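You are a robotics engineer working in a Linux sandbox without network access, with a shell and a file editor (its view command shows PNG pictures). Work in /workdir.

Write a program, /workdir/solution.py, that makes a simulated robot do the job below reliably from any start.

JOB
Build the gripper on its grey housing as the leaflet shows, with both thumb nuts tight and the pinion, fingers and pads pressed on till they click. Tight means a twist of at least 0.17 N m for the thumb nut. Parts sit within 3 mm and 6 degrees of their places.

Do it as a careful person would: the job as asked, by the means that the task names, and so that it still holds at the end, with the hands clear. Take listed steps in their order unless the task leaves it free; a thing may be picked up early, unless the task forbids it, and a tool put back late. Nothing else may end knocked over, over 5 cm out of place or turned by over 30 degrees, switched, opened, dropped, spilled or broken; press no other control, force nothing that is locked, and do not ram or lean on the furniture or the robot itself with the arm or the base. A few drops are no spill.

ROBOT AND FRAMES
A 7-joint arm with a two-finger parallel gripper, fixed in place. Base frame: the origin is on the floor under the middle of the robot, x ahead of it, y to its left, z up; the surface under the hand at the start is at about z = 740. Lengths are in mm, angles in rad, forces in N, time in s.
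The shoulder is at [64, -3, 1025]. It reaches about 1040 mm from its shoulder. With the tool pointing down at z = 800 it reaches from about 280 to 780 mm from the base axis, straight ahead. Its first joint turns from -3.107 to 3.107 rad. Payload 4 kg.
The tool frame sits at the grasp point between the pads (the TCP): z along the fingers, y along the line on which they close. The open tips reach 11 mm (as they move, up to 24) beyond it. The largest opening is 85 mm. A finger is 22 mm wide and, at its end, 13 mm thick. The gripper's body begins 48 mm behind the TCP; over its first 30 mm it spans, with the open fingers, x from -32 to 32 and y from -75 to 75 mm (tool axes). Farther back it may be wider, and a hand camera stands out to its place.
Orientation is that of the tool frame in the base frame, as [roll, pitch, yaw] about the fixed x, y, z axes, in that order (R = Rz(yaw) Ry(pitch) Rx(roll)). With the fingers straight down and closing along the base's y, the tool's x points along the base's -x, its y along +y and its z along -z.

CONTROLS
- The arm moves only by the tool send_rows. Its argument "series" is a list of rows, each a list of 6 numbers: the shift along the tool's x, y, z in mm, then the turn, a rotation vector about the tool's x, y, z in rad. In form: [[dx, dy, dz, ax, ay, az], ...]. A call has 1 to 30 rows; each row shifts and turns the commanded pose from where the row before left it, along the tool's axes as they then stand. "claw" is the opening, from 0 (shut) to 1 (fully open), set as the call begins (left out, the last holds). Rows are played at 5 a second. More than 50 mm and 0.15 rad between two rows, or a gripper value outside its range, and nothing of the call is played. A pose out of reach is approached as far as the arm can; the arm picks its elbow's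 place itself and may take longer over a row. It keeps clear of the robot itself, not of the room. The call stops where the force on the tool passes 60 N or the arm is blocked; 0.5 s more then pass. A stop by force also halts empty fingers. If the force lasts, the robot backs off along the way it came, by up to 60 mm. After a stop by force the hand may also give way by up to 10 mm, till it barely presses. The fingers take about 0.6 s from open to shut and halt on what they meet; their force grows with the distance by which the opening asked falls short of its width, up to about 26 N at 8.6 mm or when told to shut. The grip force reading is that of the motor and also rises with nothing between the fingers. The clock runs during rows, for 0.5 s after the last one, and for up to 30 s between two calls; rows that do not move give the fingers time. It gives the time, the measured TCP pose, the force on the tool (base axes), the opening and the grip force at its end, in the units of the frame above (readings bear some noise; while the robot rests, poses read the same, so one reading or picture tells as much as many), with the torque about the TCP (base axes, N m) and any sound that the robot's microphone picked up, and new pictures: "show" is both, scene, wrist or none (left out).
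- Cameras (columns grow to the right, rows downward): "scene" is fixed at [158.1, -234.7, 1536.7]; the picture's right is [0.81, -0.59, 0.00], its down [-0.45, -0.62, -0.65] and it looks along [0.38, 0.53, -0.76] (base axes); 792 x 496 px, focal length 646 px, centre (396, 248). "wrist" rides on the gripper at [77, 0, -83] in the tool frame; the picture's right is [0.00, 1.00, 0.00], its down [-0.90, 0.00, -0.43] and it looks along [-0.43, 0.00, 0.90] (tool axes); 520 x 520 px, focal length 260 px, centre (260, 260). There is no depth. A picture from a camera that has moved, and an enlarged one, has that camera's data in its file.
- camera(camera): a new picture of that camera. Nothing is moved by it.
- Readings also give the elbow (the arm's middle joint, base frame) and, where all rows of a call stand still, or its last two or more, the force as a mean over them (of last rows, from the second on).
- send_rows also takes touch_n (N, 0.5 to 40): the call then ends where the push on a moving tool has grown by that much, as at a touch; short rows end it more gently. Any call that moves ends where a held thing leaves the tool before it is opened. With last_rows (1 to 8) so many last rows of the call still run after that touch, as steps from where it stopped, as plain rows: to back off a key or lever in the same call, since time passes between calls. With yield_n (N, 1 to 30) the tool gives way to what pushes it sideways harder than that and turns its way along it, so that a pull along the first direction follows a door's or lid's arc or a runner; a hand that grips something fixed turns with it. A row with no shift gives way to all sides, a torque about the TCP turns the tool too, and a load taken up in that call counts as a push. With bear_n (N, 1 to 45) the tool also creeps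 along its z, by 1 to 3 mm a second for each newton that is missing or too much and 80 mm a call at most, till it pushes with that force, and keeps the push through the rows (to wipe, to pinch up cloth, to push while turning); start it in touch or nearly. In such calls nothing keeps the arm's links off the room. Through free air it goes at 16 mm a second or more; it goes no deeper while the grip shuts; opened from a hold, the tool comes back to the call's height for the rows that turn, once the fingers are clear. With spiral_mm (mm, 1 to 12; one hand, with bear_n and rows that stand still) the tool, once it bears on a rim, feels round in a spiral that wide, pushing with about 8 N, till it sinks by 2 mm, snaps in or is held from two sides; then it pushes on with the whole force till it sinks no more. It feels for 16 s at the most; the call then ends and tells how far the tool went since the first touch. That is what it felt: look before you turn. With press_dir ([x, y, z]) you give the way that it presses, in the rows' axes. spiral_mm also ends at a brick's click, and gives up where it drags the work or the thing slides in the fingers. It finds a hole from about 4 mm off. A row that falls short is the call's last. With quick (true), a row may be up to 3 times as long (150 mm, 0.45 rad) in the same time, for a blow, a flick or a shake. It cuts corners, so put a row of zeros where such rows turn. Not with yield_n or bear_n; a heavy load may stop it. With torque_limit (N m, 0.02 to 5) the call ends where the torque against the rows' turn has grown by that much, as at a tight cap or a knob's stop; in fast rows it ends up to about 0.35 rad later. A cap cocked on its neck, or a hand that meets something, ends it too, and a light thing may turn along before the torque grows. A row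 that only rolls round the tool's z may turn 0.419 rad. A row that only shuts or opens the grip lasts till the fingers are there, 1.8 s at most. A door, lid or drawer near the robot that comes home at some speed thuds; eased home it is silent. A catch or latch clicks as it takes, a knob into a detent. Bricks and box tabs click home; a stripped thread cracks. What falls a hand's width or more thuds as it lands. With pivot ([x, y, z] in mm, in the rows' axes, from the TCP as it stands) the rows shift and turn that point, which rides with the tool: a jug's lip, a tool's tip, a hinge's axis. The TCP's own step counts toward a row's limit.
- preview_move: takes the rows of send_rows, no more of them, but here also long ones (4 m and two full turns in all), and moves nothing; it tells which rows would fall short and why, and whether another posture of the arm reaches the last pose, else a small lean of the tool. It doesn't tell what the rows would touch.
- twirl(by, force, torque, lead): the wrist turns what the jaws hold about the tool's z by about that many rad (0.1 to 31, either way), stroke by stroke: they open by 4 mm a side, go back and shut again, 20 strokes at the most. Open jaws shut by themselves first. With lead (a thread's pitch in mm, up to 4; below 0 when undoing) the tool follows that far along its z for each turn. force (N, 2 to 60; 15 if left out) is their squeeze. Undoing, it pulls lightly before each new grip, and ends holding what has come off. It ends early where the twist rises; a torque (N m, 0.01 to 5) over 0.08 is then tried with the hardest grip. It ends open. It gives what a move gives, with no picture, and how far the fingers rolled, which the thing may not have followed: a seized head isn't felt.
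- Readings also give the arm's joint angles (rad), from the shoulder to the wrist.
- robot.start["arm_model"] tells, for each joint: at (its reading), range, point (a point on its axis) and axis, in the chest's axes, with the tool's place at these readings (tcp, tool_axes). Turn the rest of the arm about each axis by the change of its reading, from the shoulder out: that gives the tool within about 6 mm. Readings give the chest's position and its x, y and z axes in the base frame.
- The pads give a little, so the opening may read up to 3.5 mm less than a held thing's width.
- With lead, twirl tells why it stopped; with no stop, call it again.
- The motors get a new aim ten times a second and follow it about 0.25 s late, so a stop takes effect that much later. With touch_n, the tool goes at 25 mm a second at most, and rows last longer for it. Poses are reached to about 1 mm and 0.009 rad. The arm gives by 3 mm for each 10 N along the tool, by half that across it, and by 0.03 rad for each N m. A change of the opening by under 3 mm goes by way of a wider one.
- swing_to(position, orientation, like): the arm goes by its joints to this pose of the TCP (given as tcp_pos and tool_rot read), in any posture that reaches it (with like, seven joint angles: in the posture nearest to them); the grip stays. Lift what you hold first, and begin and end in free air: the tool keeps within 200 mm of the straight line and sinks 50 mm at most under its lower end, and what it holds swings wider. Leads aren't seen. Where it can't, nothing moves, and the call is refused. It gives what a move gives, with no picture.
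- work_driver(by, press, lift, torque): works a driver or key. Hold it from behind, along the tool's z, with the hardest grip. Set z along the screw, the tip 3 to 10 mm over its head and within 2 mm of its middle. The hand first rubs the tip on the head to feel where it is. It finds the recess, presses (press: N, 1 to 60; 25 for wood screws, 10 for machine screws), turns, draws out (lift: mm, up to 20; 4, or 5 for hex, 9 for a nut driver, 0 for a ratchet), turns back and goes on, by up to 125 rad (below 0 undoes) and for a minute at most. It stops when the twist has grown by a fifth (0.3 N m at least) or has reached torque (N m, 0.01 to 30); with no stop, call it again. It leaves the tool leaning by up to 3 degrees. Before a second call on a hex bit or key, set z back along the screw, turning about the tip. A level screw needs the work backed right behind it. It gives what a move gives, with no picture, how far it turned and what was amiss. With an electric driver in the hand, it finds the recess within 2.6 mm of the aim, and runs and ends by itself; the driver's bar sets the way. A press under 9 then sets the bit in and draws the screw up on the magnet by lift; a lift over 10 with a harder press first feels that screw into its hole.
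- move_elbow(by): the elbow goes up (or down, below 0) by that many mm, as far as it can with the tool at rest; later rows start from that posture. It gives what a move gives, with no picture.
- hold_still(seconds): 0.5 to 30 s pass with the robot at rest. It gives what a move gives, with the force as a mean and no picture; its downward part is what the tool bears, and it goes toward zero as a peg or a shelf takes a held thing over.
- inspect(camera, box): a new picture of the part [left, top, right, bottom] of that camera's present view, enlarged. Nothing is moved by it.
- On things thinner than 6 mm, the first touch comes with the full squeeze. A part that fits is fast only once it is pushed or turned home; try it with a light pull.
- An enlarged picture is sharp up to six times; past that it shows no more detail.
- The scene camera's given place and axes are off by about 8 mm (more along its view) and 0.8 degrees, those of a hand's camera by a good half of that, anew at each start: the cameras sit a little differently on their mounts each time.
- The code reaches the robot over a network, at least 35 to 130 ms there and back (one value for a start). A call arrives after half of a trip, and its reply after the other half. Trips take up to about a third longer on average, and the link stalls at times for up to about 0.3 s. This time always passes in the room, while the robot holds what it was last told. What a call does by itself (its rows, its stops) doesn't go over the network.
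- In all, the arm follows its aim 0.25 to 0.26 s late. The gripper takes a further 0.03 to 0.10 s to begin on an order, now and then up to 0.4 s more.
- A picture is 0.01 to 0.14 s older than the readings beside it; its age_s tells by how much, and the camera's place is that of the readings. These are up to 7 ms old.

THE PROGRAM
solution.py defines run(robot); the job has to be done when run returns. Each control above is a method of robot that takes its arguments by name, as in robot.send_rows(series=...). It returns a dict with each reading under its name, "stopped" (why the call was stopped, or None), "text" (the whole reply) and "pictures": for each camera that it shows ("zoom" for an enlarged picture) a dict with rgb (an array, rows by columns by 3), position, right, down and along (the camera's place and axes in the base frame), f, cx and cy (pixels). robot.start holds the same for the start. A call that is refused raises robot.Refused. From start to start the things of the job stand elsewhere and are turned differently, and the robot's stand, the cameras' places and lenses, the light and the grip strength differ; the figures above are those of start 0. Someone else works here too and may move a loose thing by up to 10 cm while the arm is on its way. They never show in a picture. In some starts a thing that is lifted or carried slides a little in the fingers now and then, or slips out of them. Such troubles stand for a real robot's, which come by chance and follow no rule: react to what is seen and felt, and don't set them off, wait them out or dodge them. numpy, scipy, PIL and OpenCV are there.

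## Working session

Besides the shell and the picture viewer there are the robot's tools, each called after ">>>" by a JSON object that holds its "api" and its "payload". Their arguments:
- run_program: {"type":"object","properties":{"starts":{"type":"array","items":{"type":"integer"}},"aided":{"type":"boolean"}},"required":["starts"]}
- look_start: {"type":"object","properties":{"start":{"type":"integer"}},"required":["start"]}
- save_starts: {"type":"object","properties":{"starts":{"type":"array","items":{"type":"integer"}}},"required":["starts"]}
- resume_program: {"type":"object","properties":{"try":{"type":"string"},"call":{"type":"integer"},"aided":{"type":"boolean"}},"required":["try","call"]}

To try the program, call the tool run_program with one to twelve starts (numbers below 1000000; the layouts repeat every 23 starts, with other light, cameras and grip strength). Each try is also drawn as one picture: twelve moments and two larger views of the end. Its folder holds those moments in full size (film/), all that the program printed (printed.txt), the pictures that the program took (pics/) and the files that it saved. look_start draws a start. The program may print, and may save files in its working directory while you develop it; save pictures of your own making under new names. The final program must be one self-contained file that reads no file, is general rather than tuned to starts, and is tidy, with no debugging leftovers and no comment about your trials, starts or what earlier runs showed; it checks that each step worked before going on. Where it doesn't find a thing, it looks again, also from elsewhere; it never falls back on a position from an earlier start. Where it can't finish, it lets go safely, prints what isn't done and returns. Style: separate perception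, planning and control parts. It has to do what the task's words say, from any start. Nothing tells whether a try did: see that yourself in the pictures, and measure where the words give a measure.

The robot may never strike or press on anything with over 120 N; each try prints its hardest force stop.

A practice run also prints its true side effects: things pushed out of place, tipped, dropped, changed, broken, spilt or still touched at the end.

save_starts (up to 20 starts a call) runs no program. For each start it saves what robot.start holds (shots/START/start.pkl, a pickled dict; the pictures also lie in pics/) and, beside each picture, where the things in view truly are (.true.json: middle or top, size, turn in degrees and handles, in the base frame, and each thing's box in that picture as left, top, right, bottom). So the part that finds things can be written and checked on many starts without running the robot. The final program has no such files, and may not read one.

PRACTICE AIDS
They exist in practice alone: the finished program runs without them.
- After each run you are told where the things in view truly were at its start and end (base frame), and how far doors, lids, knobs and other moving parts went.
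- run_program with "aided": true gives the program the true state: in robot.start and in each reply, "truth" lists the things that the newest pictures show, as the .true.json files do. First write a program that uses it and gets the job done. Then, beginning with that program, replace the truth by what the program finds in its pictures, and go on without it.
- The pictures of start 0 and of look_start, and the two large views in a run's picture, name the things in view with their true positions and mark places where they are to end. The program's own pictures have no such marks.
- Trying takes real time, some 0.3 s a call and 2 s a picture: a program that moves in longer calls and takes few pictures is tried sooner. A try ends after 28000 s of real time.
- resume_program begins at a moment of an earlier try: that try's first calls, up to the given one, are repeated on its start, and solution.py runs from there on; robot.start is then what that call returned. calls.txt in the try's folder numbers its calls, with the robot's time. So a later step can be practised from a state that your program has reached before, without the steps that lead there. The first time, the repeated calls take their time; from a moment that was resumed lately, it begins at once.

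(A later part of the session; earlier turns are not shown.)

```bash
cd /workdir; cat src/35_scene.py
```

```text
# ----------------------------------------------------------------------------
# Perception: what is where
# ----------------------------------------------------------------------------

FIXED = 1e-4
ON_BENCH = (5, 5, FIXED, FIXED, FIXED, 0.2)
ANYHOW = (5, 5, 5, 0.2, 0.2, 0.2)
LOOKS_LIKE = {"yellow": "brass", "brass": "yellow"}
STRICTLY = {"white": "bright", "black": "jet"}

# A line of sight, and a guess at the place on it of what was seen.
Sighting = namedtuple("Sighting", "place ray")


def spot_housing(view):
    """The likeliest pose of the housing in a wide view, or None."""
    found = ColourMaps(view).spot(HOUSING, "grey", np.eye(4), np.arange(0, np.pi, 0.105),
                                  lambda p: 250 < np.hypot(*p[:2]) < 950, 6)
    for score, T in found[:3]:
        fit = fit_pose([view], HOUSING, T, (6, 6, 0, 0, 0, 0.08), ON_BENCH)
        if fit and score > 0.45 and score + fit.share > 0.9:
            return fit.T
    return None


def turned_round(shape, T, axis=Z):
    return turned(T, axis * np.pi, apply(T, shape.middle))


def ranked(tries):
    """The things of (score, thing) pairs, the best first."""
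    return [thing for _, thing in sorted(tries, key=lambda t: -t[0])]


def crossings(sightings, radius):
    """(votes, place) pairs: where the rays meet, of lists of sightings from several views."""
    for place, _ in itertools.chain(*sightings):
        def miss(other):
            return np.linalg.norm(np.cross(other.place - place, other.ray))

        nearest = [min(seen, key=miss) for seen in sightings if seen]
        group = [other for other in nearest if miss(other) < radius]
        weights = [np.eye(3) - 0.99 * np.outer(ray, ray) for _, ray in group]
        pull = sum(weight @ other.place for weight, other in zip(weights, group))
        yield len(group), np.linalg.solve(sum(weights), pull)


def best_fit(fits):
    return max(filter(None, fits), key=lambda fit: fit.merit, default=None)


def is_good(fit, quality=0.58):
    """Whether a fit proves a pose: the less there was to see, the better it has to be."""
    return fit is not None and fit.shown > 0.35 \
        and fit.quality > quality + 0.75 * max(0.0, 0.65 - fit.shown)


def is_borne_out(fit, views, shape, quality):
    """Whether a fit to several views is that good once their small disagreements are left out."""
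    return fit is not None and fit.quality > 0.4 and is_good(loose_fit(views, shape, fit.T), quality)


class Scene:
    """The housing, the parts and the ground. `camera(points)` gives the hand camera's view."""

    def __init__(self, camera):
        self.camera, self.parts = camera, kit()
        self.H = self.terrain = None

    @property
    def bench(self):
        return self.H[2, 3]

    def look_for_housing(self):
        view = self.camera()
        self.H = spot_housing(view)
        if self.H is not None:
            self.terrain = Terrain(self.H)
            self.terrain.add(ColourMaps(view))
        return self.H is not None

    def settle_housing(self, shots, mount):
        """Measure the housing from (view, tool pose) pairs; gives the camera's mount, or None."""
        mount, fit, shares = calibrate(shots, mount, HOUSING, self.H)
        if len(shares) < 4 or np.median(shares) < 0.45:
            return None
        views = [view for view, _ in shots]
        fits = [Fit(T, [EdgeScan(view, HOUSING, T, 1) for view in views])
                for T in (fit.T, turned_round(HOUSING, fit.T))]
        self.H = best_fit(fits).T
        return mount

    def known(self, *but):
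        return [part for part in self.parts if part.T is not None and part not in but]

    @contextlib.contextmanager
    def supposing(self, fitted=(), absent=()):
        """The scene as it would be with some parts on their seats and some taken away."""
        kept = [(part.T, part.placed) for part in self.parts]
        for part in fitted:
            part.T, part.placed = self.H @ part.seat, True
        for part in absent:
            part.T = None
        try:
            yield
        finally:
            for part, state in zip(self.parts, kept):
                part.T, part.placed = state

    def screens(self, parts):
        return [(HOUSING, self.H)] + [(part.shape, part.T) for part in parts if part.sure]

    def close_view(self, part, T, margin):
        """An enlarged view of the part's place, with the other things marked as screens."""
        spokes = part.shape.corners - part.shape.middle
        return self._view_of(part, apply(T, part.shape.corners + margin * unit(spokes)))

    def _view_of(self, part, points):
        view = self.camera(points)
        view.screens += self.screens(self.known(part))
        return view

    # Parts that stand upright on the bench

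    def look_round(self):
        """Take a wide view, notice in it which loose parts have moved, and find missing ones."""
        view = self.camera()
        loose = [part for part in self.parts if not (part.placed or part.tumbled)]
        maps = ColourMaps(view, self.screens(self.known(*loose)))
        self.terrain.add(maps)
        for part in loose:
            if part.sure and self._seems_moved(part, maps):
                part.sure = self.confirm(part) is not False
        for part in sorted(loose, key=lambda part: -part.shape.radius):
            if not part.sure:
                self._seek(part, view)
        return view

    def _seems_moved(self, part, maps):
        points = apply(part.T, part.points)
        shown = maps.shows(points) & in_sight(maps.view.eye, points, self.screens(self.known(part)))
        if shown.mean() < 0.75:
            return False
        here, near = (maps.match(part.shape, part.colour, part.T, reach)[0] for reach in (2, 15))
        return here < max(0.3, near - 0.15)

    def _seek(self, part, view):
        """Spot a part by its colour and outline, and confirm it close up."""
        def wanted(place):
            near = part.T is None or np.hypot(*(place - part.place)[:2]) < 160
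            return near and self.terrain.height(place[None])[0] < 60

        maps = ColourMaps(view, self.screens(self.known(part)))
        spots = maps.spot(part.shape, part.colour, part.upright, part.headings(), wanted, 5)
        for score, T in spots[:4]:
            fit = score > 0.4 and self._tell_pose(part, shifted(T, Z * (self.bench - BENCH_Z)), 7)
            if fit and is_good(fit) and not (fit.quality < 0.78 and part.was_doubted(fit.T)):
                part.T, part.sure = fit.T, True
                return

    def _tell_pose(self, part, T, reach):
        """The fit near a guess or, if that is poor, a much better one at any heading near by."""
        view, place = self.close_view(part, T, 3 * reach), apply(T, part.shape.middle)
        fit = self._fit_on_bench(part, view, T, reach)
        if (fit and fit.quality > 0.72) or part.tumbled:
            return fit
        edges, upright = EdgeMap(view, place, 22, 1.5), shifted(part.upright, Z * self.bench)
        tries = [edges.match(part.shape, flat_pose(*place[:2], 0, yaw) @ upright)[0]
                 for yaw in part.headings()]
        other = best_fit(self._fit_on_bench(part, view, T, 3) for T in ranked(tries)[:2])
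        return other if is_good(other) and (not fit or other.quality > fit.quality + 0.1) else fit

    def is_possible(self, part, T):
        """Whether the part would have room at that pose."""
        points = apply(T, np.vstack([part.points, [solid.middle for solid in part.shape.solids]]))
        things = self.screens(self.known(part))
        if part.base and part.base.placed and is_near(T, self.H @ part.seat, part.entry + 3, np.pi):
            things = self.screens(self.known(part, part.base))
        return points[:, 2].min() > self.bench - 2.5 \
            and all(shape.gap(P, points, 0) > -3.5 for shape, P in things)

    def _fit_on_bench(self, part, view, T, reach):
        """The better fit near a pose on the bench: this way round, or the other."""
        spin = min(reach / part.shape.radius, np.inf if part.tumbled else part.period / 2)
        search = (reach, reach, 0, 0, 0, spin)
        fits = [fit_pose([view], part.shape, T, search, ON_BENCH)]
        if part.turns == 1 and not part.tumbled:
            other = turned_round(part.shape, fits[0].T if fits[0] else T)
            fits.append(fit_pose([view], part.shape, other, search, ON_BENCH))
        return best_fit(fit for fit in fits if fit and self.is_possible(part, fit.T))

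    def confirm(self, part):
        """Measure a loose part again from close by; None if too little of it shows to tell."""
        fit = self._tell_pose(part, part.T, 4)
        if fit and fit.shown < 0.25:
            return None
        part.sure = bool(fit and fit.quality > 0.58)
        if part.sure:
            part.T = fit.T
        else:
            part.doubts.append(part.T)
        return part.sure

    # Parts that have fallen, and may lie anyhow on anything

    def fallen(self, part, T):
        """The pose in which a part that falls straight down from T first meets something."""
        while self.is_possible(part, shifted(T, -4 * Z)):
            T = shifted(T, -Z)
        return T

    def suspects(self, part, view):
        """Sightings of the part's colour in a wide view, on the bench or on other things."""
        height = min(part.shape.high - part.shape.low) / 2
        colours = part.colour, LOOKS_LIKE.get(part.colour)
        alike = self.screens(other for other in self.known(part) if other.colour in colours)
        maps = ColourMaps(view, alike[part.colour != "black":])
        seeds = maps.seeds(STRICTLY.get(part.colour, part.colour), 1.6 * part.shape.radius, height,
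                           lambda place: self.terrain.height(place[None])[0] < 60, 2)
        rays = [unit(seed - view.eye) for seed in seeds]
        ranges = [range_to(view.eye, ray[None], self.screens(self.known(part)))[0] for ray in rays]
        return [Sighting(view.eye + ray * (far - height) if far < np.inf else seed, ray)
                for seed, ray, far in zip(seeds, rays, ranges)]

    def hideouts(self, part, last):
        """Places along the top of the assembly, to search where the part's colour doesn't show."""
        count = int(STUD_X / part.leeway) + 1
        places = [apply(self.H, (x, 0, DECK_Z))
                  for x in (np.arange(count) - (count - 1) / 2) * 2 * part.leeway]
        return sorted(places, key=lambda place: np.linalg.norm(place - last))

    def view_round(self, part, place):
        """An enlarged view of all of the part, wherever near the place it may lie."""
        spokes = (part.shape.radius + 0.7 * part.leeway) * np.vstack([np.eye(3), -np.eye(3)])
        return self._view_of(part, place + spokes)

    def identify(self, part, place, views):
        """Find the part's pose near a place from views of it from all sides; whether it's there."""
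        guesses = [(T, np.eye(3), 4, 12) for T in (part.T, self.H @ part.seat) if T is not None
                   and np.linalg.norm(apply(T, part.shape.middle) - place) < 2 * part.leeway]
        fit = None
        for i, guess in enumerate(itertools.chain(guesses, self._sweep(part, place, views))):
            fit = best_fit([fit, self._fit_anyhow(part, views, *guess)])
            if i + 1 >= len(guesses) and is_borne_out(fit, views, part.shape, 0.76):
                break
        if fit:
            flips = [turned_round(part.shape, fit.T, axis) for axis in fit.T[:3, :3].T]
            fit = best_fit([fit] + [self._fit_anyhow(part, views, T, T[:3, :3], 3, 14)
                                    for T in flips])
            sunk = self.bench - apply(fit.T, part.shape.corners)[:, 2].min()
            if sunk > -10:
                lying = part.settled(shifted(fit.T, sunk * Z))
                fit = best_fit([fit, self._fit_anyhow(part, views, lying, np.eye(3), 8, 1.5)])
        found = is_good(fit) or is_borne_out(fit, views, part.shape, 0.68)
        if found:
            self._adopt(part, fit.T)
        return found

    def _adopt(self, part, T):
        if part.reversible and tilt_of(T) > np.pi / 2:
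            T = turned_round(part.shape, T, T[:3, 0])
        part.sure, part.tumbled = True, tilt_of(T) > 0.06 or T[2, 3] > self.bench + 2.5
        part.T = T if part.tumbled else flat_pose(*T[:2, 3], self.bench, yaw_of(T))

    @staticmethod
    def _sweep(part, place, views):
        """Guesses to fit from: the poses, of all there are, that best match the views' edges."""
        weights = [1.0 if part.colour in STRICTLY else 0.3 + 0.7 * ColourMaps(view).near(part.colour)
                   for view in views]
        maps = [EdgeMap(view, place, part.leeway, part.grain, weight)
                for view, weight in zip(views, weights)]
        rolls = np.arange(0, 2 * np.pi, 0.75 * part.step)

        def match(edges, R, rolls=(0.0,)):
            return edges.match(part.shape, pose(place - R @ part.shape.middle, R), rolls, False)

        for edges in maps[::-1]:
            ray, tries, chosen = unit(place - edges.view.eye), [], []
            for aspect in part.aspects():
                matches = match(edges, turn(turning(aspect, -ray)), rolls)
                tries += sorted(matches, key=lambda t: -t[0])[:3]
            for T in ranked((sum(match(other, T[:3, :3])[0][0] for other in maps), T)
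                            for T in ranked(tries)[:150]):
                if len(chosen) < 8 and not any(is_near(T, other, 8, 1.3 * part.step)
                                               for other in chosen):
                    chosen.append(T)
                    yield T, turn(turning(Z, ray)), part.grain, 32

    def _fit_anyhow(self, part, views, T, axes, reach, depth):
        """The fit near a pose that is known least well along the last of the axes."""
        fits, spin = [], 0.8 * part.step
        for search in ((reach, reach, depth, 0, 0, 0), (0, 0, 0, spin, spin, spin),
                       (1.5, 1.5, 3, 0, 0, 0)):
            fit = fit_pose(views, part.shape, T, search, ANYHOW, axes)
            if fit is None or fit.quality < 0.25:
                break
            T = fit.T
            fits.append(fit)
        return best_fit(fit for fit in fits if self.is_possible(part, fit.T))

    # Parts in the hand and on the assembly

    def in_hand(self, part, G, tool):
        """The part's pose in the tool frame, where it may have slid from G; None if not seen."""
        T, axes, radius = tool @ G, tool[:3, :3], part.shape.radius
        view, tips = self.close_view(part, T, 16), apply(tool, 16 * Z)
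        steady = fit_pose([view], part.shape, T, (0, 0, 1.2, 0, 0, 0),
                          (0.3, 0.3, 1, 0.004, 0.004, 0.004), axes)
        spun = fit_pose([view], part.shape, T, (1, 1, 2, 0, 0, min(part.period / 2, 6 / radius)),
                        (1, 0.5, 2, 0.004, 0.004, 0.1), axes, pivot=tips)
        slid = [fit_pose([view], part.shape, shifted(T, depth * axes[:, 2]),
                         (6, 0, 6, 0, 9 / radius, 0), (2, 0.3, 4, 0.004, 0.1, 0.004), axes,
                         pivot=tips) for depth in (2, 13)]
        fits = [(fit.share - 0.12 * (fit is not steady), fit) for fit in (steady, spun, *slid)
                if fit and fit.shown > 0.2]
        _, fit = max(fits, key=lambda t: t[0], default=(0, None))
        return inverse(tool) @ fit.T if fit and fit.share > 0.5 else None

    def on_seat(self, part, views):
        """Measure a part on the assembly from several close views."""
        spin = min(part.period / 2, 2 / part.shape.radius) if part.turns < 3 else part.period / 2
        guesses = [part.T] + [turned_round(part.shape, part.T)] * (part.turns == 1)
        fit = best_fit(fit_pose(views, part.shape, T, (5, 2, 2, 0, 0, spin),
                                (3, 3, 2, 0.006, 0.006, 0.1), self.H[:3, :3]) for T in guesses)
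        part.sure = fit is not None and fit.share > 0.45
        if part.sure:
            part.T = fit.T
        return part.sure

    def error(self, part):
        """The motion, in the housing's frame, that leads from a part's seat to where it is."""
        motions = [inverse(self.H) @ T @ inverse(part.seat) for T in part.alike(part.T)]
        return max(motions, key=np.trace)

    def run_off(self, part):
        """The motion by which the gears have taken a part too far from its place, or None."""
        error = self.error(part)
        if part.name == "pinion":
            motion, excess = flat_pose(0, 0, 0, yaw_of(error)), abs(yaw_of(error)) / 0.05
        else:
            slide = (apply(error, part.seat[:3, 3]) - part.seat[:3, 3]) * X
            motion, excess = pose(slide), np.linalg.norm(slide) / 1.9
        return self.H @ motion @ inverse(self.H) if part.base and excess > 1 else None

    def is_on_mate(self, part):
        """Whether a part stands over its seat, no higher than where it meets its mate."""
        shift = apply(self.error(part), part.seat[:3, 3]) - part.seat[:3, 3]
        return tilt_of(part.T) < 0.1 and np.hypot(*shift[:2]) < 3 and -3 < shift[2] < part.entry + 1

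    def is_seated(self, part):
        error, middle = self.error(part), apply(part.seat, part.shape.middle)
        shift = apply(error, middle) - middle
        angle = tilt_of(error) if part.turns > 2 else np.linalg.norm(turn_vector(error))
        return np.hypot(*shift[:2]) < 2.4 and shift[2] < 2.8 and angle < 0.08
```

```bash
cd /workdir; cat src/20_view.py src/30_find.py; cat dev/ed.py; cat dev/spy.py; cat dev/drops.py; cat dev/sum.sh
```

```text
# ----------------------------------------------------------------------------
# Perception: pictures, and the fit of a model's edges to them
# ----------------------------------------------------------------------------

def stated_camera(picture):
    axes = np.array([picture["right"], picture["down"], picture["along"]], float).T
    return pose(picture["position"], Rotation.from_matrix(axes).as_matrix())


def range_to(eye, rays, screens):
    """How far along each ray the first of the (shape, pose) pairs is."""
    ranges = np.full(len(rays), np.inf)
    for shape, T in screens:
        passing = np.linalg.norm(np.cross(apply(T, shape.middle) - eye, rays), axis=1)
        if (passing < shape.radius).any():
            depths = cast(shape.bulk, apply(inverse(T), eye), rays @ T[:3, :3])[0]
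            ranges = np.minimum(ranges, depths)
    return ranges


def in_sight(eye, points, screens):
    return range_to(eye, unit(points - eye), screens) > np.linalg.norm(points - eye, axis=1) - 1


class View:
    """A picture, its camera's pose, and the (shape, pose) pairs that may hide things in it."""

    def __init__(self, picture, camera, screens=()):
        self.rgb = np.asarray(picture["rgb"])
        self.camera, self.screens = camera, list(screens)
        self.f = float(picture["f"])
        self.centre = np.array([picture["cx"], picture["cy"]], float) - 0.5
        self.size = np.array(self.rgb.shape[1::-1])
        self.tone = cv2.GaussianBlur(np.sqrt(self.rgb.astype(np.float32) + 8) * 16, (0, 0), 0.9)

    @property
    def eye(self):
        return self.camera[:3, 3]

    def project(self, points, camera=None):
        q = apply(inverse(self.camera if camera is None else camera), points)
        return q[..., :2] / np.maximum(q[..., 2:], 1.0) * self.f + self.centre

    def rays(self, pixels):
        q = (np.asarray(pixels, float) - self.centre) / self.f
        return unit(np.concatenate([q, np.ones_like(q[..., :1])], -1) @ self.camera[:3, :3].T)

    def on_level(self, pixels, z):
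        rays = self.rays(pixels)
        return self.eye + rays * ((z - self.eye[2]) / np.minimum(rays[..., 2:], -1e-3))

    def inside(self, pixels, margin=0):
        return ((pixels >= margin) & (pixels <= self.size - 1 - margin)).all(-1)

    def sample(self, image, pixels):
        p = pixels.astype(np.float32)
        return cv2.remap(image, p[..., 0], p[..., 1], cv2.INTER_LINEAR,
                         borderMode=cv2.BORDER_REPLICATE)


class EdgeScan:
    """The picture's contrast across each visible edge of a model at a supposed pose."""

    def __init__(self, view, shape, T, reach, screened=True):
        self.view = view
        eye = apply(inverse(T), view.eye)
        sharp, eased, along, across, is_mark = shape.edges(eye)
        keep, outline = shape.visible(eye, sharp, across, is_mark)
        world, self.facing = apply(T, eased), keep.sum()
        keep[keep] = in_sight(view.eye, world[keep], view.screens * screened)
        pixels = view.project(world)
        tangent = view.project(apply(T, eased + 0.1 * along)) - pixels
        self.scale = view.f / np.linalg.norm(apply(T, shape.middle) - view.eye)
        keep &= view.inside(pixels, 3) & (np.linalg.norm(tangent, axis=1) > 0.03 * self.scale)
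        self.points, self.pixels, self.outline = eased[keep], pixels[keep], outline[keep]
        tangent = unit(tangent[keep])
        self.normal = np.c_[tangent[:, 1], -tangent[:, 0]]
        self.half = int(np.ceil(reach * self.scale)) + 2
        self.strength = np.zeros((len(self.points), 2 * self.half + 1), np.float32)
        if len(self.points) and reach:
            self._measure(tangent)

    def _measure(self, tangent):
        steps = np.arange(-self.half - 1, self.half + 2)[None, :, None]
        grid = self.pixels[:, None] + steps * self.normal[:, None]
        spread = np.clip(0.4 * self.scale, 1.0, 3.0)
        rows = [self.view.sample(self.view.tone, grid + k * spread * tangent[:, None])
                for k in (-1, 0, 1)]
        profile = sum(rows) / 3
        across = np.linalg.norm(profile[:, 2:] - profile[:, :-2], axis=2) / 2
        lengthwise = np.linalg.norm(rows[2] - rows[0], axis=2)[:, 1:-1] / (2 * spread)
        self.strength = np.maximum(across - lengthwise, 0)

    def offsets(self, T, camera=None):
        """How far each edge point moves across its edge (pixels) with the model at T."""
        moved = self.view.project(apply(T, self.points), camera) - self.pixels
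        return (moved * self.normal).sum(1)

    def score(self, moves, slope, blur):
        """The mean edge evidence after each of the moves, which shift the edges by `slope`."""
        every = 1 + len(self.points) // 500
        evidence = (self.strength / (self.strength + 4))[::every]
        evidence = cv2.GaussianBlur(evidence, (0, 1), max(0.5, blur * self.scale))
        offsets = moves.astype(np.float32) @ slope[::every].T.astype(np.float32)
        columns = np.clip(offsets + (self.half + 0.5), 0, 2 * self.half).astype(np.int32)
        return evidence[np.arange(len(evidence)), columns].mean(-1)

    def match(self, expected, width):
        """For each point, the offset of the best edge near the expected one, and its weight."""
        s = self.strength
        left, mid, right = s[:, :-2], s[:, 1:-1], s[:, 2:]
        place = np.arange(1, s.shape[1] - 1) - self.half \
            + 0.5 * (left - right) / np.minimum(left - 2 * mid + right, -1e-6)
        sigma = max(1.0, width * self.scale)
        worth = mid * ((mid >= left) & (mid > right) & (mid > 1.2))
        worth = worth * np.exp(-0.5 * np.minimum(((place - expected[:, None]) / sigma) ** 2, 99))
        rows, best = np.arange(len(s)), worth.argmax(1)
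        found = worth[rows, best] > 0.2
        weight = np.where(found, mid[rows, best] / (mid[rows, best] + 4), 0)
        return np.where(found, place[rows, best], expected), weight


class EdgeMap:
    """A view's edges, sorted by direction and widened, to try very many rough poses quickly.

    The edges of the view's screens are left out, and the others count by the picture `weight`.
    """

    BINS = 12

    def __init__(self, view, place, reach, cell, weight=1.0):
        self.view, self.slack = view, int(reach / cell)
        self.shrink = np.linalg.norm(place - view.eye) / view.f / cell
        slopes = np.stack([cv2.Sobel(view.tone, -1, k, 1 - k, scale=0.125) for k in (1, 0)], -1)
        tensor = np.einsum("...ci,...cj->...ij", slopes, slopes)
        turn2 = tensor[..., 0, 0] - tensor[..., 1, 1] + 2j * tensor[..., 0, 1]
        strength = np.maximum(np.sqrt(np.abs(turn2)) - 1, 0)
        wide = cv2.getStructuringElement(cv2.MORPH_ELLIPSE, (2 * int(0.7 / self.shrink) + 1,) * 2)
        layers = []
        for angle, known in zip(np.arange(self.BINS) * 2 * np.pi / self.BINS, self._known()):
            layer = strength / (strength + 3) * ramp(np.cos(np.angle(turn2) - angle), 0.55, 0.9)
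            layer = cv2.dilate((layer * weight * (known == 0)).astype(np.float32), wide)
            layer = cv2.resize(layer, None, fx=self.shrink, fy=self.shrink,
                               interpolation=cv2.INTER_AREA)
            layers.append(np.pad(cv2.GaussianBlur(layer, (0, 0), 0.6), self.slack + 1) - 0.22)
        self.windows = sliding_window_view(np.array(layers), (2 * self.slack + 1,) * 2, (1, 2))

    def _bins(self, scan, roll=0.0):
        angles = np.arctan2(scan.normal[:, 1], scan.normal[:, 0]) + roll
        return np.rint(angles / np.pi * self.BINS).astype(int) % self.BINS

    def _known(self):
        """For each direction, a mask of where the screens have such edges."""
        masks = np.zeros((self.BINS, *self.view.rgb.shape[:2]), np.uint8)
        for shape, T in self.view.screens:
            scan = EdgeScan(self.view, shape, T, 0)
            half = 0.7 * shape.step * scan.scale * scan.normal[:, ::-1] * (1, -1)
            ends = np.rint([scan.pixels - half, scan.pixels + half]).astype(int).tolist()
            for k, a, b in zip(self._bins(scan), *ends):
                for mask in (masks[k - 1], masks[k], masks[(k + 1) % self.BINS]):
                    cv2.line(mask, a, b, 1, int(1.2 / self.shrink) + 1)
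        return masks

    def match(self, shape, T, rolls=(0.0,), screened=True):
        """A (score, pose) pair for each roll of T about the line of sight, at its best shift."""
        view, middle = self.view, apply(T, shape.middle)
        scan = EdgeScan(view, shape, T, 0, screened)
        every, ray, found = 1 + len(scan.points) // 160, unit(middle - view.eye), []
        pixel, width = view.project(middle), self.windows.shape[-1]
        for roll in rolls:
            rolled = turned(T, ray * roll, middle)
            cells = (view.project(apply(rolled, scan.points[::every])) + 0.5) * self.shrink + 0.5
            columns, rows = np.clip(np.rint(cells).astype(int), 0, self.windows.shape[1] - 1).T
            score = self.windows[self._bins(scan, roll)[::every], rows, columns].sum(0) * every
            shift = np.array(divmod(score.argmax(), width))[::-1] - self.slack
            place = view.on_level(pixel + shift / self.shrink, middle[2])
            found.append((float(score.max()), shifted(rolled, place - middle)))
        return found


class Fit:
    """A fitted pose and how well the pictures bear it out.

    shown: the share of the edges facing the cameras that nothing hides. share, outline_share:
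    the shares of those edges, and of the outline among them, that were found in their places.
    quality: both in one figure. With `poses`, each scan is judged at a pose of its own.
    """

    def __init__(self, T, scans, poses=None):
        self.T, self.scans = T, scans
        hits, outline = [], []
        for scan, seen in zip(scans, poses or [T] * len(scans)):
            offset, weight = scan.match(scan.offsets(seen), 0.3)
            close = np.abs(offset - scan.offsets(seen)) < max(0.35 * scan.scale, 0.9)
            hits.append(close & (weight > 0.3))
            outline.append(scan.outline)
        hits, outline = np.concatenate(hits), np.concatenate(outline)
        self.shown = len(hits) / max(1, sum(scan.facing for scan in scans))
        self.merit = (1 + outline) @ np.where(hits, 1, -0.7)
        self.share = hits.mean() if len(hits) else 0.0
        self.outline_share = hits[outline].mean() if outline.any() else 0.0
        self.quality = min((self.share + self.outline_share) / 2, self.share + 0.1)


def robust_step(jacobian, misfit, weight, width, deviation, sigma):
    """One Gauss-Newton step on edge misfits (mm), drawn towards a prior."""
    weight = weight / (1 + (misfit / (0.5 * width)) ** 2)
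    prior = (0.6 / np.maximum(sigma, 1e-6)) ** 2
    normal = jacobian.T @ (jacobian * weight[:, None]) + np.diag(prior)
    return np.linalg.solve(normal, jacobian.T @ (weight * misfit) - prior * deviation)


def fit_pose(views, shape, T, search, sigma, axes=None, pivot=None):
    """Fit a model's edges near pose T.

    The six freedoms are shifts along and turns about `axes`, at the point `pivot`. Each is
    first searched over +-search on a grid, then refined under a prior of spread sigma.
    """
    frame = pose(apply(T, shape.middle) if pivot is None else pivot, axes)
    arm = np.linalg.norm(apply(T, shape.corners) - frame[:3, 3], axis=1).max()
    lever = np.array([1, 1, 1, arm, arm, arm])

    def at(v):
        return frame @ twist(v) @ inverse(frame) @ T

    def scan_at(v, reach):
        scans = [EdgeScan(view, shape, at(v), reach) for view in views]
        scans = [s for s in scans if len(s.points)]
        slopes = [np.array([s.offsets(at(v + d)) for d in np.diag(0.01 / lever)]).T * lever / 0.01
                  for s in scans]
        return scans, slopes

    v, span = np.zeros(6), np.array(search, float) * lever
    while span.max() > 0:
        step = max(0.6, span.max() / 8)
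        scans, slopes = scan_at(v, np.linalg.norm(span) + step)
        if not scans:
            break
        ticks = [np.arange(-np.rint(s / step), np.rint(s / step) + 1) * step for s in span]
        grid = np.array(list(itertools.product(*ticks))) / lever
        score = sum(len(s.points) * s.score(grid, j, 0.5 * step) for s, j in zip(scans, slopes))
        v = v + grid[(score - 0.02 * np.abs(grid * lever).sum(1)).argmax()]
        span = np.minimum(span, 1.5 * step) * (step > 0.6)
    for width in (0.8, 0.5, 0.35, 0.3):
        scans, slopes = scan_at(v, 3 * width)
        if not scans:
            return None
        origin = v
        for _ in range(2):
            misfit, weight = [], []
            for s, j in zip(scans, slopes):
                offset, w = s.match(j @ (v - origin), width)
                misfit.append((offset - j @ (v - origin)) / s.scale)
                weight.append(w)
            jacobian = np.vstack([j / s.scale for s, j in zip(scans, slopes)])
            v = v + robust_step(jacobian, np.concatenate(misfit), np.concatenate(weight), width,
                                v, np.array(sigma, float))
    return Fit(at(v), scans)


def loose_fit(views, shape, T):
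    """The fit at T when each view's camera may be a little off its supposed place."""
    fits = [fit_pose([view], shape, T, np.zeros(6), (0.3, 0.3, 1, 0, 0, 0), view.camera[:3, :3])
            for view in views]
    fits = [fit for fit in fits if fit]
    return Fit(T, [fit.scans[0] for fit in fits], [fit.T for fit in fits])


def calibrate(shots, mount, shape, T):
    """The hand camera's mount and a level, fixed thing's pose, from (view, tool pose) pairs."""
    seen = []
    for view, tool in shots:
        view.camera = tool @ mount
        rough = fit_pose([view], shape, T, (12, 12, 12, 0, 0, 0), (20, 20, 20, 0.02, 0.02, 0.05))
        seen.append(inverse(view.camera) @ rough.T)

    def unpack(v):
        return mount @ twist(v[:6]), shifted(T, v[6:9]) @ flat_pose(0, 0, 0, v[9])

    def disagreement(v):
        m, t = unpack(v)
        gaps = [apply(tool @ m @ s, shape.corners[::9]) - apply(t, shape.corners[::9])
                for (_, tool), s in zip(shots, seen)]
        return np.r_[np.ravel(gaps), 0.2 * v[:3]]

    v = least_squares(disagreement, np.zeros(10), loss="soft_l1", f_scale=0.5).x
    nudge = np.array([1, 1, 1, 0.01, 0.01, 0.01, 1, 1, 1, 0.01]) * 0.01
    for width in (1.0, 0.6, 0.4, 0.3, 0.3):
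        rows, scans = [], []
        m, t = unpack(v)
        for view, tool in shots:
            view.camera = tool @ m
            scan = EdgeScan(view, shape, t, 3 * width)
            offset, weight = scan.match(np.zeros(len(scan.points)), width)
            slope = [scan.offsets(t2, tool @ m2) for m2, t2 in map(unpack, v + np.diag(nudge))]
            rows.append(np.c_[np.array(slope).T / nudge / scan.scale, offset / scan.scale, weight])
            scans.append(scan)
        rows = np.vstack(rows)
        v = v + robust_step(rows[:, :10], rows[:, 10], rows[:, 11], width, v, 2000 * nudge)
    return m, Fit(t, scans), [Fit(t, [scan]).share for scan in scans]
< truncated lines 303-391 >
...      for m in (self.open, self.maps[colour], self.maps["bench"]))

        def mean(values, over):
            total, area = (cv2.matchTemplate(m, over, cv2.TM_CCORR) for m in (values * seen, seen))
            return total / np.maximum(area, 0.6 * over.sum())

        score = mean(own, body) - mean(0.9 * own + 0.4 * (1 - bench), halo)
        row, column = np.unravel_index(score.argmax(), score.shape)
        place = view.on_level(view.project(middle) + (column - slack, row - slack), middle[2])
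        return float(score[row, column]), shifted(T, place - middle)

    def spot(self, shape, colour, rest, yaws, wanted, count):
        """Likely (score, pose) pairs of a thing that lies on the bench in a resting pose."""
        size, height = np.median(shape.high - shape.low), apply(rest, shape.middle)[2]
        found = []
        for seed in self.seeds(colour, size, height, wanted, count):
            tries = [self.match(shape, colour, flat_pose(*seed[:2], BENCH_Z, yaw) @ rest,
                                shape.radius) for yaw in yaws]
            best = max(tries, key=lambda t: t[0])[1]
            step, middle = Z * 6 / shape.radius, apply(best, shape.middle)
            tries = [self.match(shape, colour, turned(best, k * step, middle), 5)
                     for k in (0, -0.5, -0.25, 0.25, 0.5)]
            found.append(max(tries, key=lambda t: t[0]))
        return sorted(found, key=lambda t: -t[0])


class Terrain:
    """Where bare bench was seen. Any large patch of something else counts as a steep hill."""

    CELL, HALF, SLOPES, TOP = 5.0, 180, (8.0, 2.4), 290.0

    def __init__(self, H):
        ticks = np.arange(-self.HALF, self.HALF + 1) * self.CELL
        self.local = np.stack(np.meshgrid(ticks, ticks, [0.0], indexing="ij"), -1)[:, :, 0]
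        self.frame = H
        self.bare = np.zeros(self.local.shape[:2], np.uint8)
        self.heights = np.full(self.bare.shape, self.TOP)

    def add(self, maps):
        pixels = maps.view.project(apply(self.frame, self.local))
        self.bare |= maps.view.inside(pixels) \
            & (maps.view.sample(maps.maps["bench"] * maps.open, pixels) > 0.5)
        round_housing = (np.abs(self.local[..., :2]) < (140, 110)).all(-1)
        ground = cv2.morphologyEx(self.bare | round_housing, cv2.MORPH_CLOSE,
                                  np.ones((21, 21), np.uint8))
        rise = distance_transform_edt(ground == 0, sampling=self.CELL * np.array(self.SLOPES))
        self.heights = np.minimum(rise, self.TOP)

    def _cells(self, points):
        index = np.rint(apply(inverse(self.frame), points)[..., :2] / self.CELL).astype(int)
        return tuple(np.clip(index + self.HALF, 0, 2 * self.HALF).T)

    def height(self, points):
        return self.heights[self._cells(points)]

    def is_bare(self, points):
        return self.bare[self._cells(points)] > 0
def sub(p,a,b,cnt=1):
    p='/workdir/src/'+p; s=open(p).read(); assert a in s,(p,a); open(p,'w').write(s.replace(a,b,cnt))
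def between(p,a,b,new):
    p='/workdir/src/'+p; s=open(p).read(); i=s.index(a); j=s.index(b,i) if b else len(s); open(p,'w').write(s[:i]+new+s[j:])
G,K,V,F,S,P,A,J='10_geometry.py 15_kit.py 20_view.py 30_find.py 35_scene.py 38_plan.py 40_arm.py 50_job.py'.split()


# ---- development logging ----
import pickle, time, traceback, gzip, builtins
_log=[None]
def print(*a,**k):
    if _log[0] is None: _log[0]=open('log.txt','w',buffering=1)
    builtins.print(*a,file=_log[0])
    if str(a[0]).startswith(('Stopped','Not done','The gripper','Traceback','cpu')): builtins.print(*a)
class Collected(BaseException): pass
CPU_LIMIT=700
def _guard(*a):
    if time.process_time()>CPU_LIMIT: print('Stopped: CPU GUARD'); raise SystemExit
def P6(T): return np.round(T[:3,3],2).tolist(),np.round(turn_vector(T),3).tolist()
class Spy:
    def __init__(s,r): s.r=r; s.start=r.start; s.Refused=r.Refused; s.n=0; s.t=0
    def __getattr__(s,k):
        f=getattr(s.r,k)
        def g(**a):
            try: d=f(**a)
            except s.r.Refused as e:
                s.n+=1; print('  REFUSED',k,e,{x:y for x,y in a.items() if x!='series'}); raise
            s.n+=1
            if k in('send_rows','swing_to','twirl','hold_still'):
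                known=('time_s','tcp_pos','tool_rot','force','ft_torque','opening','finger_force','joint angles','elbow','chest','mean force','joints allow','force stops','stops so far')
                extra=[l[:75].replace('the force on the tool changed by as much as was asked','TOUCH') for l in d['text'].split('\n') if not l.startswith(known)]
                o=' '.join(f'{x}={y:.3g}' for x,y in a.items() if x not in('series','like','position','orientation'))
                q=d['joint angles']
                print(f"    #{s.n} {k[:5]}{len(a.get('series',[])) or ''} {o or ''} t={d['time_s']:.0f} p={d['tcp_pos']} F={d.get('mean force',d['force'])} M={d['ft_torque'][2]} o={d['opening']} j3={q[2]:.2f} j7={q[6]:.2f}",*extra)
                s.t=d['time_s']
            return d
        return g
def draw(v,shape,T,gain=1.3,im=None):
    e=EdgeScan(v,shape,T,1)
    if im is None: im=np.clip(v.rgb*gain,0,255).astype(np.uint8).copy()
    o,w=e.match(np.zeros(len(e.points)),.3)
    for p,a,b in zip(e.pixels,o,w): cv2.circle(im,tuple(np.rint(p*16).astype(int).tolist()),14,(255,255,0) if b>0.3 and abs(a)<max(.9,.35*e.scale) else (255,0,255),-1,cv2.LINE_AA,4)
    return im
_n=[0]; _fits=[]; _A=[None]
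def show(name,im):
    _n[0]+=1; name=f'd{_n[0]:03d}_{name}'.replace(' ','_'); cv2.imwrite(name+'.jpg',im[...,::-1]); return name
def FS(f): return 'None' if f is None else f'{f.share:.2f}/{f.outline_share:.2f}/{f.shown:.2f}'
_fit_pose=fit_pose
def fit_pose(views,shape,T,*a,**k):
    f=_fit_pose(views,shape,T,*a,**k); _fits.append((views,shape,T,f)); return f
def hook(cls,name,after=None,before=None):
    f=getattr(cls,name)
    @functools.wraps(f)
    def g(self,*a,**k):
        if before: before(self,*a)
        n=len(_fits); t=time.process_time(); r=f(self,*a,**k)
        if after: after(self,r,_fits[n:],time.process_time()-t,*a)
        return r
    setattr(cls,name,g)
def pic(tag,part,fits,T=None):
    fits=[x for x in fits if x[3]]
    if not fits: return ''
    vs,sh,T0,f=max(fits,key=lambda x:x[3].merit)
    return show(tag+'_'+part.name[:11],np.hstack([draw(v,sh,f.T if T is None else T) for v in vs]))
hook(Scene,'_tell_pose',lambda s,r,fits,t,part,*g:print(f'  tell {part.name} {FS(r)} n={len(fits)} {t:.1f}s',r and (np.round(apply(r.T,part.shape.middle),1).tolist(),round(np.degrees(yaw_of(r.T))),round(np.degrees(tilt_of(r.T)))),[round(x[3].merit) for x in fits if x[3]],pic('tell',part,fits)))
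hook(Scene,'confirm',lambda s,r,fits,t,part:print(f'  confirm {part.name} {r}',fits[0][3] and P6(inverse(fits[0][2])@fits[0][3].T)))
hook(Scene,'in_hand',lambda s,r,fits,t,part,G,tool:print(f'  inhand {part.name}',[(FS(x[3]),x[3] and np.round((inverse(tool)@x[3].T-G)[:3,3],2).tolist(),x[3] and np.round(turn_vector(inverse(tool)@x[3].T@inverse(G)),3).tolist()) for x in fits],pic('hand',part,fits,None if r is None else tool@r)))
hook(Scene,'on_seat',lambda s,r,fits,t,part,views:print(f'  onseat {part.name} {FS(fits[0][3])} views={len(views)} off',np.round(apply(s.error(part),apply(part.seat,part.shape.middle))-apply(part.seat,part.shape.middle),2).tolist(),np.round(np.degrees(turn_vector(s.error(part))),1).tolist(),pic('seat',part,fits)))
hook(Scene,'identify',lambda s,r,fits,t,part,place,views:print(f'  identify {part.name} {r} at',np.round(place).tolist(),f'views={len(views)} n={len(fits)} {t:.0f}s',FS(best_fit(x[3] for x in fits)),r and (np.round(part.place,1).tolist(),round(np.degrees(yaw_of(part.T))),round(np.degrees(tilt_of(part.T))),bool(part.tumbled)),pic('ident',part,fits,part.T if r else None)))
hook(Scene,'suspects',lambda s,r,fits,t,part,view:print(f"  suspects {part.name}",[np.round(x.place).tolist() for x in r]))
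hook(Scene,'look_round',lambda s,r,fits,t,*a:print(f'  looked {t:.1f}s unsure:',[p.name for p in s.parts if not p.sure]))
hook(Scene,'settle_housing',lambda s,r,fits,t,shots,m:print(f'  housing {t:.1f}s',P6(s.H),r is not None and P6(inverse(m)@r),[round(float(Fit(s.H,[EdgeScan(v,HOUSING,s.H,1)]).share),2) for v,_ in shots]))
hook(Planner,'fitting',lambda s,r,fits,t,part,T:T is part.T and print(f'  fitting {part.name} {t:.1f}s',r and (r[0].width,round(r[0].opening),round(r[0].approach),round(float(r[0].cost),2),np.round(r[0].escape).tolist())))
hook(Planner,'shifting',lambda s,r,fits,t,part,*a:print(f'  shifting {part.name} {t:.1f}s',r and (r[0].width,round(r[0].opening),round(float(r[0].cost),2),'tilt',round(180-np.degrees(tilt_of(part.T@inverse(r[0].before)))),round(180-np.degrees(tilt_of(r[1]@inverse(r[0].G)))),'esc',np.round(r[0].escape).tolist(),'let',round(np.degrees(tilt_of(r[1]))),np.round(r[1][:3,3]).tolist())))
def _state(s):
    return dict(H=s.scene.H,mount=s.arm.mount,terrain=(s.scene.terrain.frame,np.packbits(s.scene.terrain.bare),s.scene.terrain.heights.astype(np.uint16)),parts=[(p.T,p.sure,p.placed,p.done,p.tumbled) for p in s.scene.parts],chest=s.robot.start['chest position'],aim=s.arm.aim,model=s.robot.start['arm_model'],lens={k:v for k,v in s.robot.start['pictures']['wrist'].items() if k!='rgb'})
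def _adv(s,part):
    print(f'== {part.name} (call {s.robot.n}, t={s.robot.t:.0f}, cpu {time.process_time():.0f})'); pickle.dump(_state(s),gzip.open(f'state{s.robot.n:04d}.pkl.gz','wb'))
hook(Assembler,'fetch',before=_adv)
hook(Assembler,'finish',before=_adv)
hook(Assembler,'shift',before=lambda s,part,*a:_adv(s,part))
hook(Assembler,'insert',lambda s,r,fits,t,part,seat:print('  insert',r,P6(inverse(seat)@s.arm.T@s.load.G),s.arm.sounds))
hook(Assembler,'survey',lambda s,*a:show('terrain',np.dstack([s.scene.terrain.heights*.85,s.scene.terrain.bare*200,0*s.scene.terrain.bare]).astype(np.uint8)))
_views=[]
def _keep(s,v,fits,t,*a):
    _views.append(dict(call=s.robot.n,camera=v.camera,tool=s.T,opening=s.opening,f=v.f,cx=v.centre[0]+.5,cy=v.centre[1]+.5)); pickle.dump(_views,open('views.pkl','wb'))
hook(Arm,'picture',_keep)
hook(Planner,'holds',before=_guard); hook(Scene,'identify',before=_guard); hook(Scene,'look_round',before=_guard)
_noway=[0]
def _nw(s,r,fits,t,part,*a):
    _noway[0]=0 if r else _noway[0]+1
    if _noway[0]>=8: print('Stopped: NO WAY GUARD'); raise SystemExit
hook(Planner,'shifting',_nw)
_run=run; _wrap=Spy
def run(robot):
    try: _run(_wrap(robot))
    except (Collected,SystemExit): pass
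    except Exception: print(traceback.format_exc())
    print('cpu',round(time.process_time()))

# ---- harness: let go of the part at a random moment of the carry ----
DROP=dict(mode='all',p=0.6,tmin=4,tmax=12.5,repeat=1,seed=2,first=4,last=lambda D:4)
_TCP=[[311.6, 338.0, 1077.2], [435.4, 41.4, 1050.0], [441.5, 129.4, 1073.5], [533.0, -105.4, 1025.5], [250.5, 385.6, 1077.3], [514.6, 70.8, 1030.8], [454.2, 72.6, 1026.3], [300.3, -381.8, 1068.2], [205.9, 411.2, 1046.0], [424.2, 31.1, 1073.8], [470.5, 271.8, 1077.9], [150.0, 344.9, 1103.0], [452.2, 82.5, 1073.1], [312.1, 337.7, 1036.2], [418.4, 190.5, 1040.0], [183.4, 421.5, 1037.2], [257.1, -381.0, 1086.3], [400.4, 139.0, 1035.4], [329.6, 320.7, 1103.8], [459.3, 0.9, 1029.3], [454.7, 51.4, 1080.1], [67.2, 370.2, 1086.3], [480.1, 254.7, 1037.2]]
def _layout(D): return int(np.linalg.norm(np.array(_TCP)-D.start['tcp_pos'],axis=1).argmin())
DROP['target']=lambda D:4+_layout(D)%7
class Dropper:
    def __init__(s,r):
        s.r=r; s.start=r.start; s.Refused=r.Refused; s.at=None; s.target=None; s.dropped=False; s.t=0; s.o=85; s.truth=[]
        s.rng=np.random.default_rng(int(abs(r.start['tcp_pos'][0]*10+r.start['tcp_pos'][1]*1000))+DROP.get('seed',0))
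    def __getattr__(s,k):
        f=getattr(s.r,k)
        def g(**a):
            if s.at is not None and k in('send_rows','swing_to') and 'claw' not in a:
                rows=a.get('series',[]); need=int((s.at-s.t)*5)
                if need<len(rows) or need<=0:
                    s.at=None; i=max(0,need); b={x:y for x,y in a.items() if x=='touch_n'}
                    if i and rows: d=f(series=rows[:i],**b)
                    s.r.send_rows(series=rows[i:i+3] if rows and not b else [STILL],claw=min(1,(s.o+5)/85)); d=s.r.send_rows(series=[STILL]); 
                    d=dict(s.r.send_rows(series=[STILL],claw=0) if 0 else d); d['stopped']='the held thing left the tool (HARNESS)'; print('  HARNESS drop at',d['tcp_pos']); s.dropped=True
                    s.t=d['time_s']; return d
            d=f(**a); s.t=d.get('time_s',s.t); s.o=d.get('opening',s.o)
            if d.get('truth') and k in('camera','inspect'): s.truth=d['truth']
            return d
        return g
_TN={'servo':'servo','pinion':'pinion','rack':'toothed rack','cover':'slotted cover','nut':'thumb nut','finger':'gripper finger','sensor':'sensor pad','rubber':'rubber pad'}
_cnt={}
def _arm_drop(s,r,fits,t,part,grasp):
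    D=s.robot.r; k=s.scene.parts.index(part); n=_cnt.get(k,0)
    if D.target is None: D.target=DROP['target'](D) if 'target' in DROP else int(D.rng.integers(11)); print('  HARNESS target',D.target)
    if (k==D.target and n<DROP['repeat']) or (n==0 and k>=DROP['first'] and D.rng.random()<DROP['p']):
        _cnt[k]=n+1; D.at=D.t+D.rng.uniform(DROP['tmin'],DROP['tmax'])-1.5
hook(Assembler,'pick',_arm_drop)
def _disarm(s,*a): s.robot.r.at=None
hook(Assembler,'release',before=_disarm)
hook(Assembler,'insert',before=_disarm)
def _truth(s,r,fits,t,part,place):
    D=s.robot.r; name=[v for k,v in _TN.items() if k in part.name][0]
    print('  HARNESS truth',[(x['centre'],x['yaw'],x['tilt'],np.round(apply(inverse(s.scene.H),x['centre'])).tolist()) for x in D.truth if x['name']==name])
hook(Assembler,'look_all_round',_truth)
def _real(s): s.robot.r.at=None
hook(Assembler,'lose_load',before=_real)
def _stop(s,r,fits,t,part):
    if DROP['mode']=='stop' and part.done and s.scene.parts.index(part)>=DROP['last'](s.robot.r): raise Collected
hook(Assembler,'finish',_stop)
_wrap=lambda r:Spy(Dropper(r))
# drops straight over the assembly
DROP.update(p=0,target=lambda D:-1,seed=5,over=0.5,first=2)
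_over={}
def _drop_over(s,part,seat):
    D=s.robot.r; k=s.scene.parts.index(part)
    if k in _over or k<DROP['first']: return
    _over[k]=1
    if D.rng.random()>DROP['over']: return
    d=s.scene.H[:3,:3]@np.array([D.rng.uniform(-95,95),D.rng.uniform(-45,45),0])
    T=shifted(seat,(s.scene.H[:3,3]+d-apply(seat,part.shape.middle))*LEVEL)@inverse(s.load.G)
    s.travel(s.planner.above(T,s.arm.opening,s.load)[-1]); D.at=D.t; s.arm.send([STILL]*2,s.arm.aim)
hook(Assembler,'line_up',before=_drop_over)
#!/bin/bash
# sum.sh RUN : drops and troubles only
for d in /workdir/runs/$1*; do echo "--- $(basename $d)"; grep -E "HARNESS (drop|truth)|identify|Trouble|shifting|Stopped|left the tool$|^Not done|^The gr|^cpu|Error" $d/log.txt | grep -v "^    #" | grep -v "^Trouble: the part slipped" | sed -E 's/views=//; s/HARNESS //; s/\.0([],])/\1/g; s/thumb nut at the/nut/' | cut -c1-${2:-150} | head -${3:-40}; done
```

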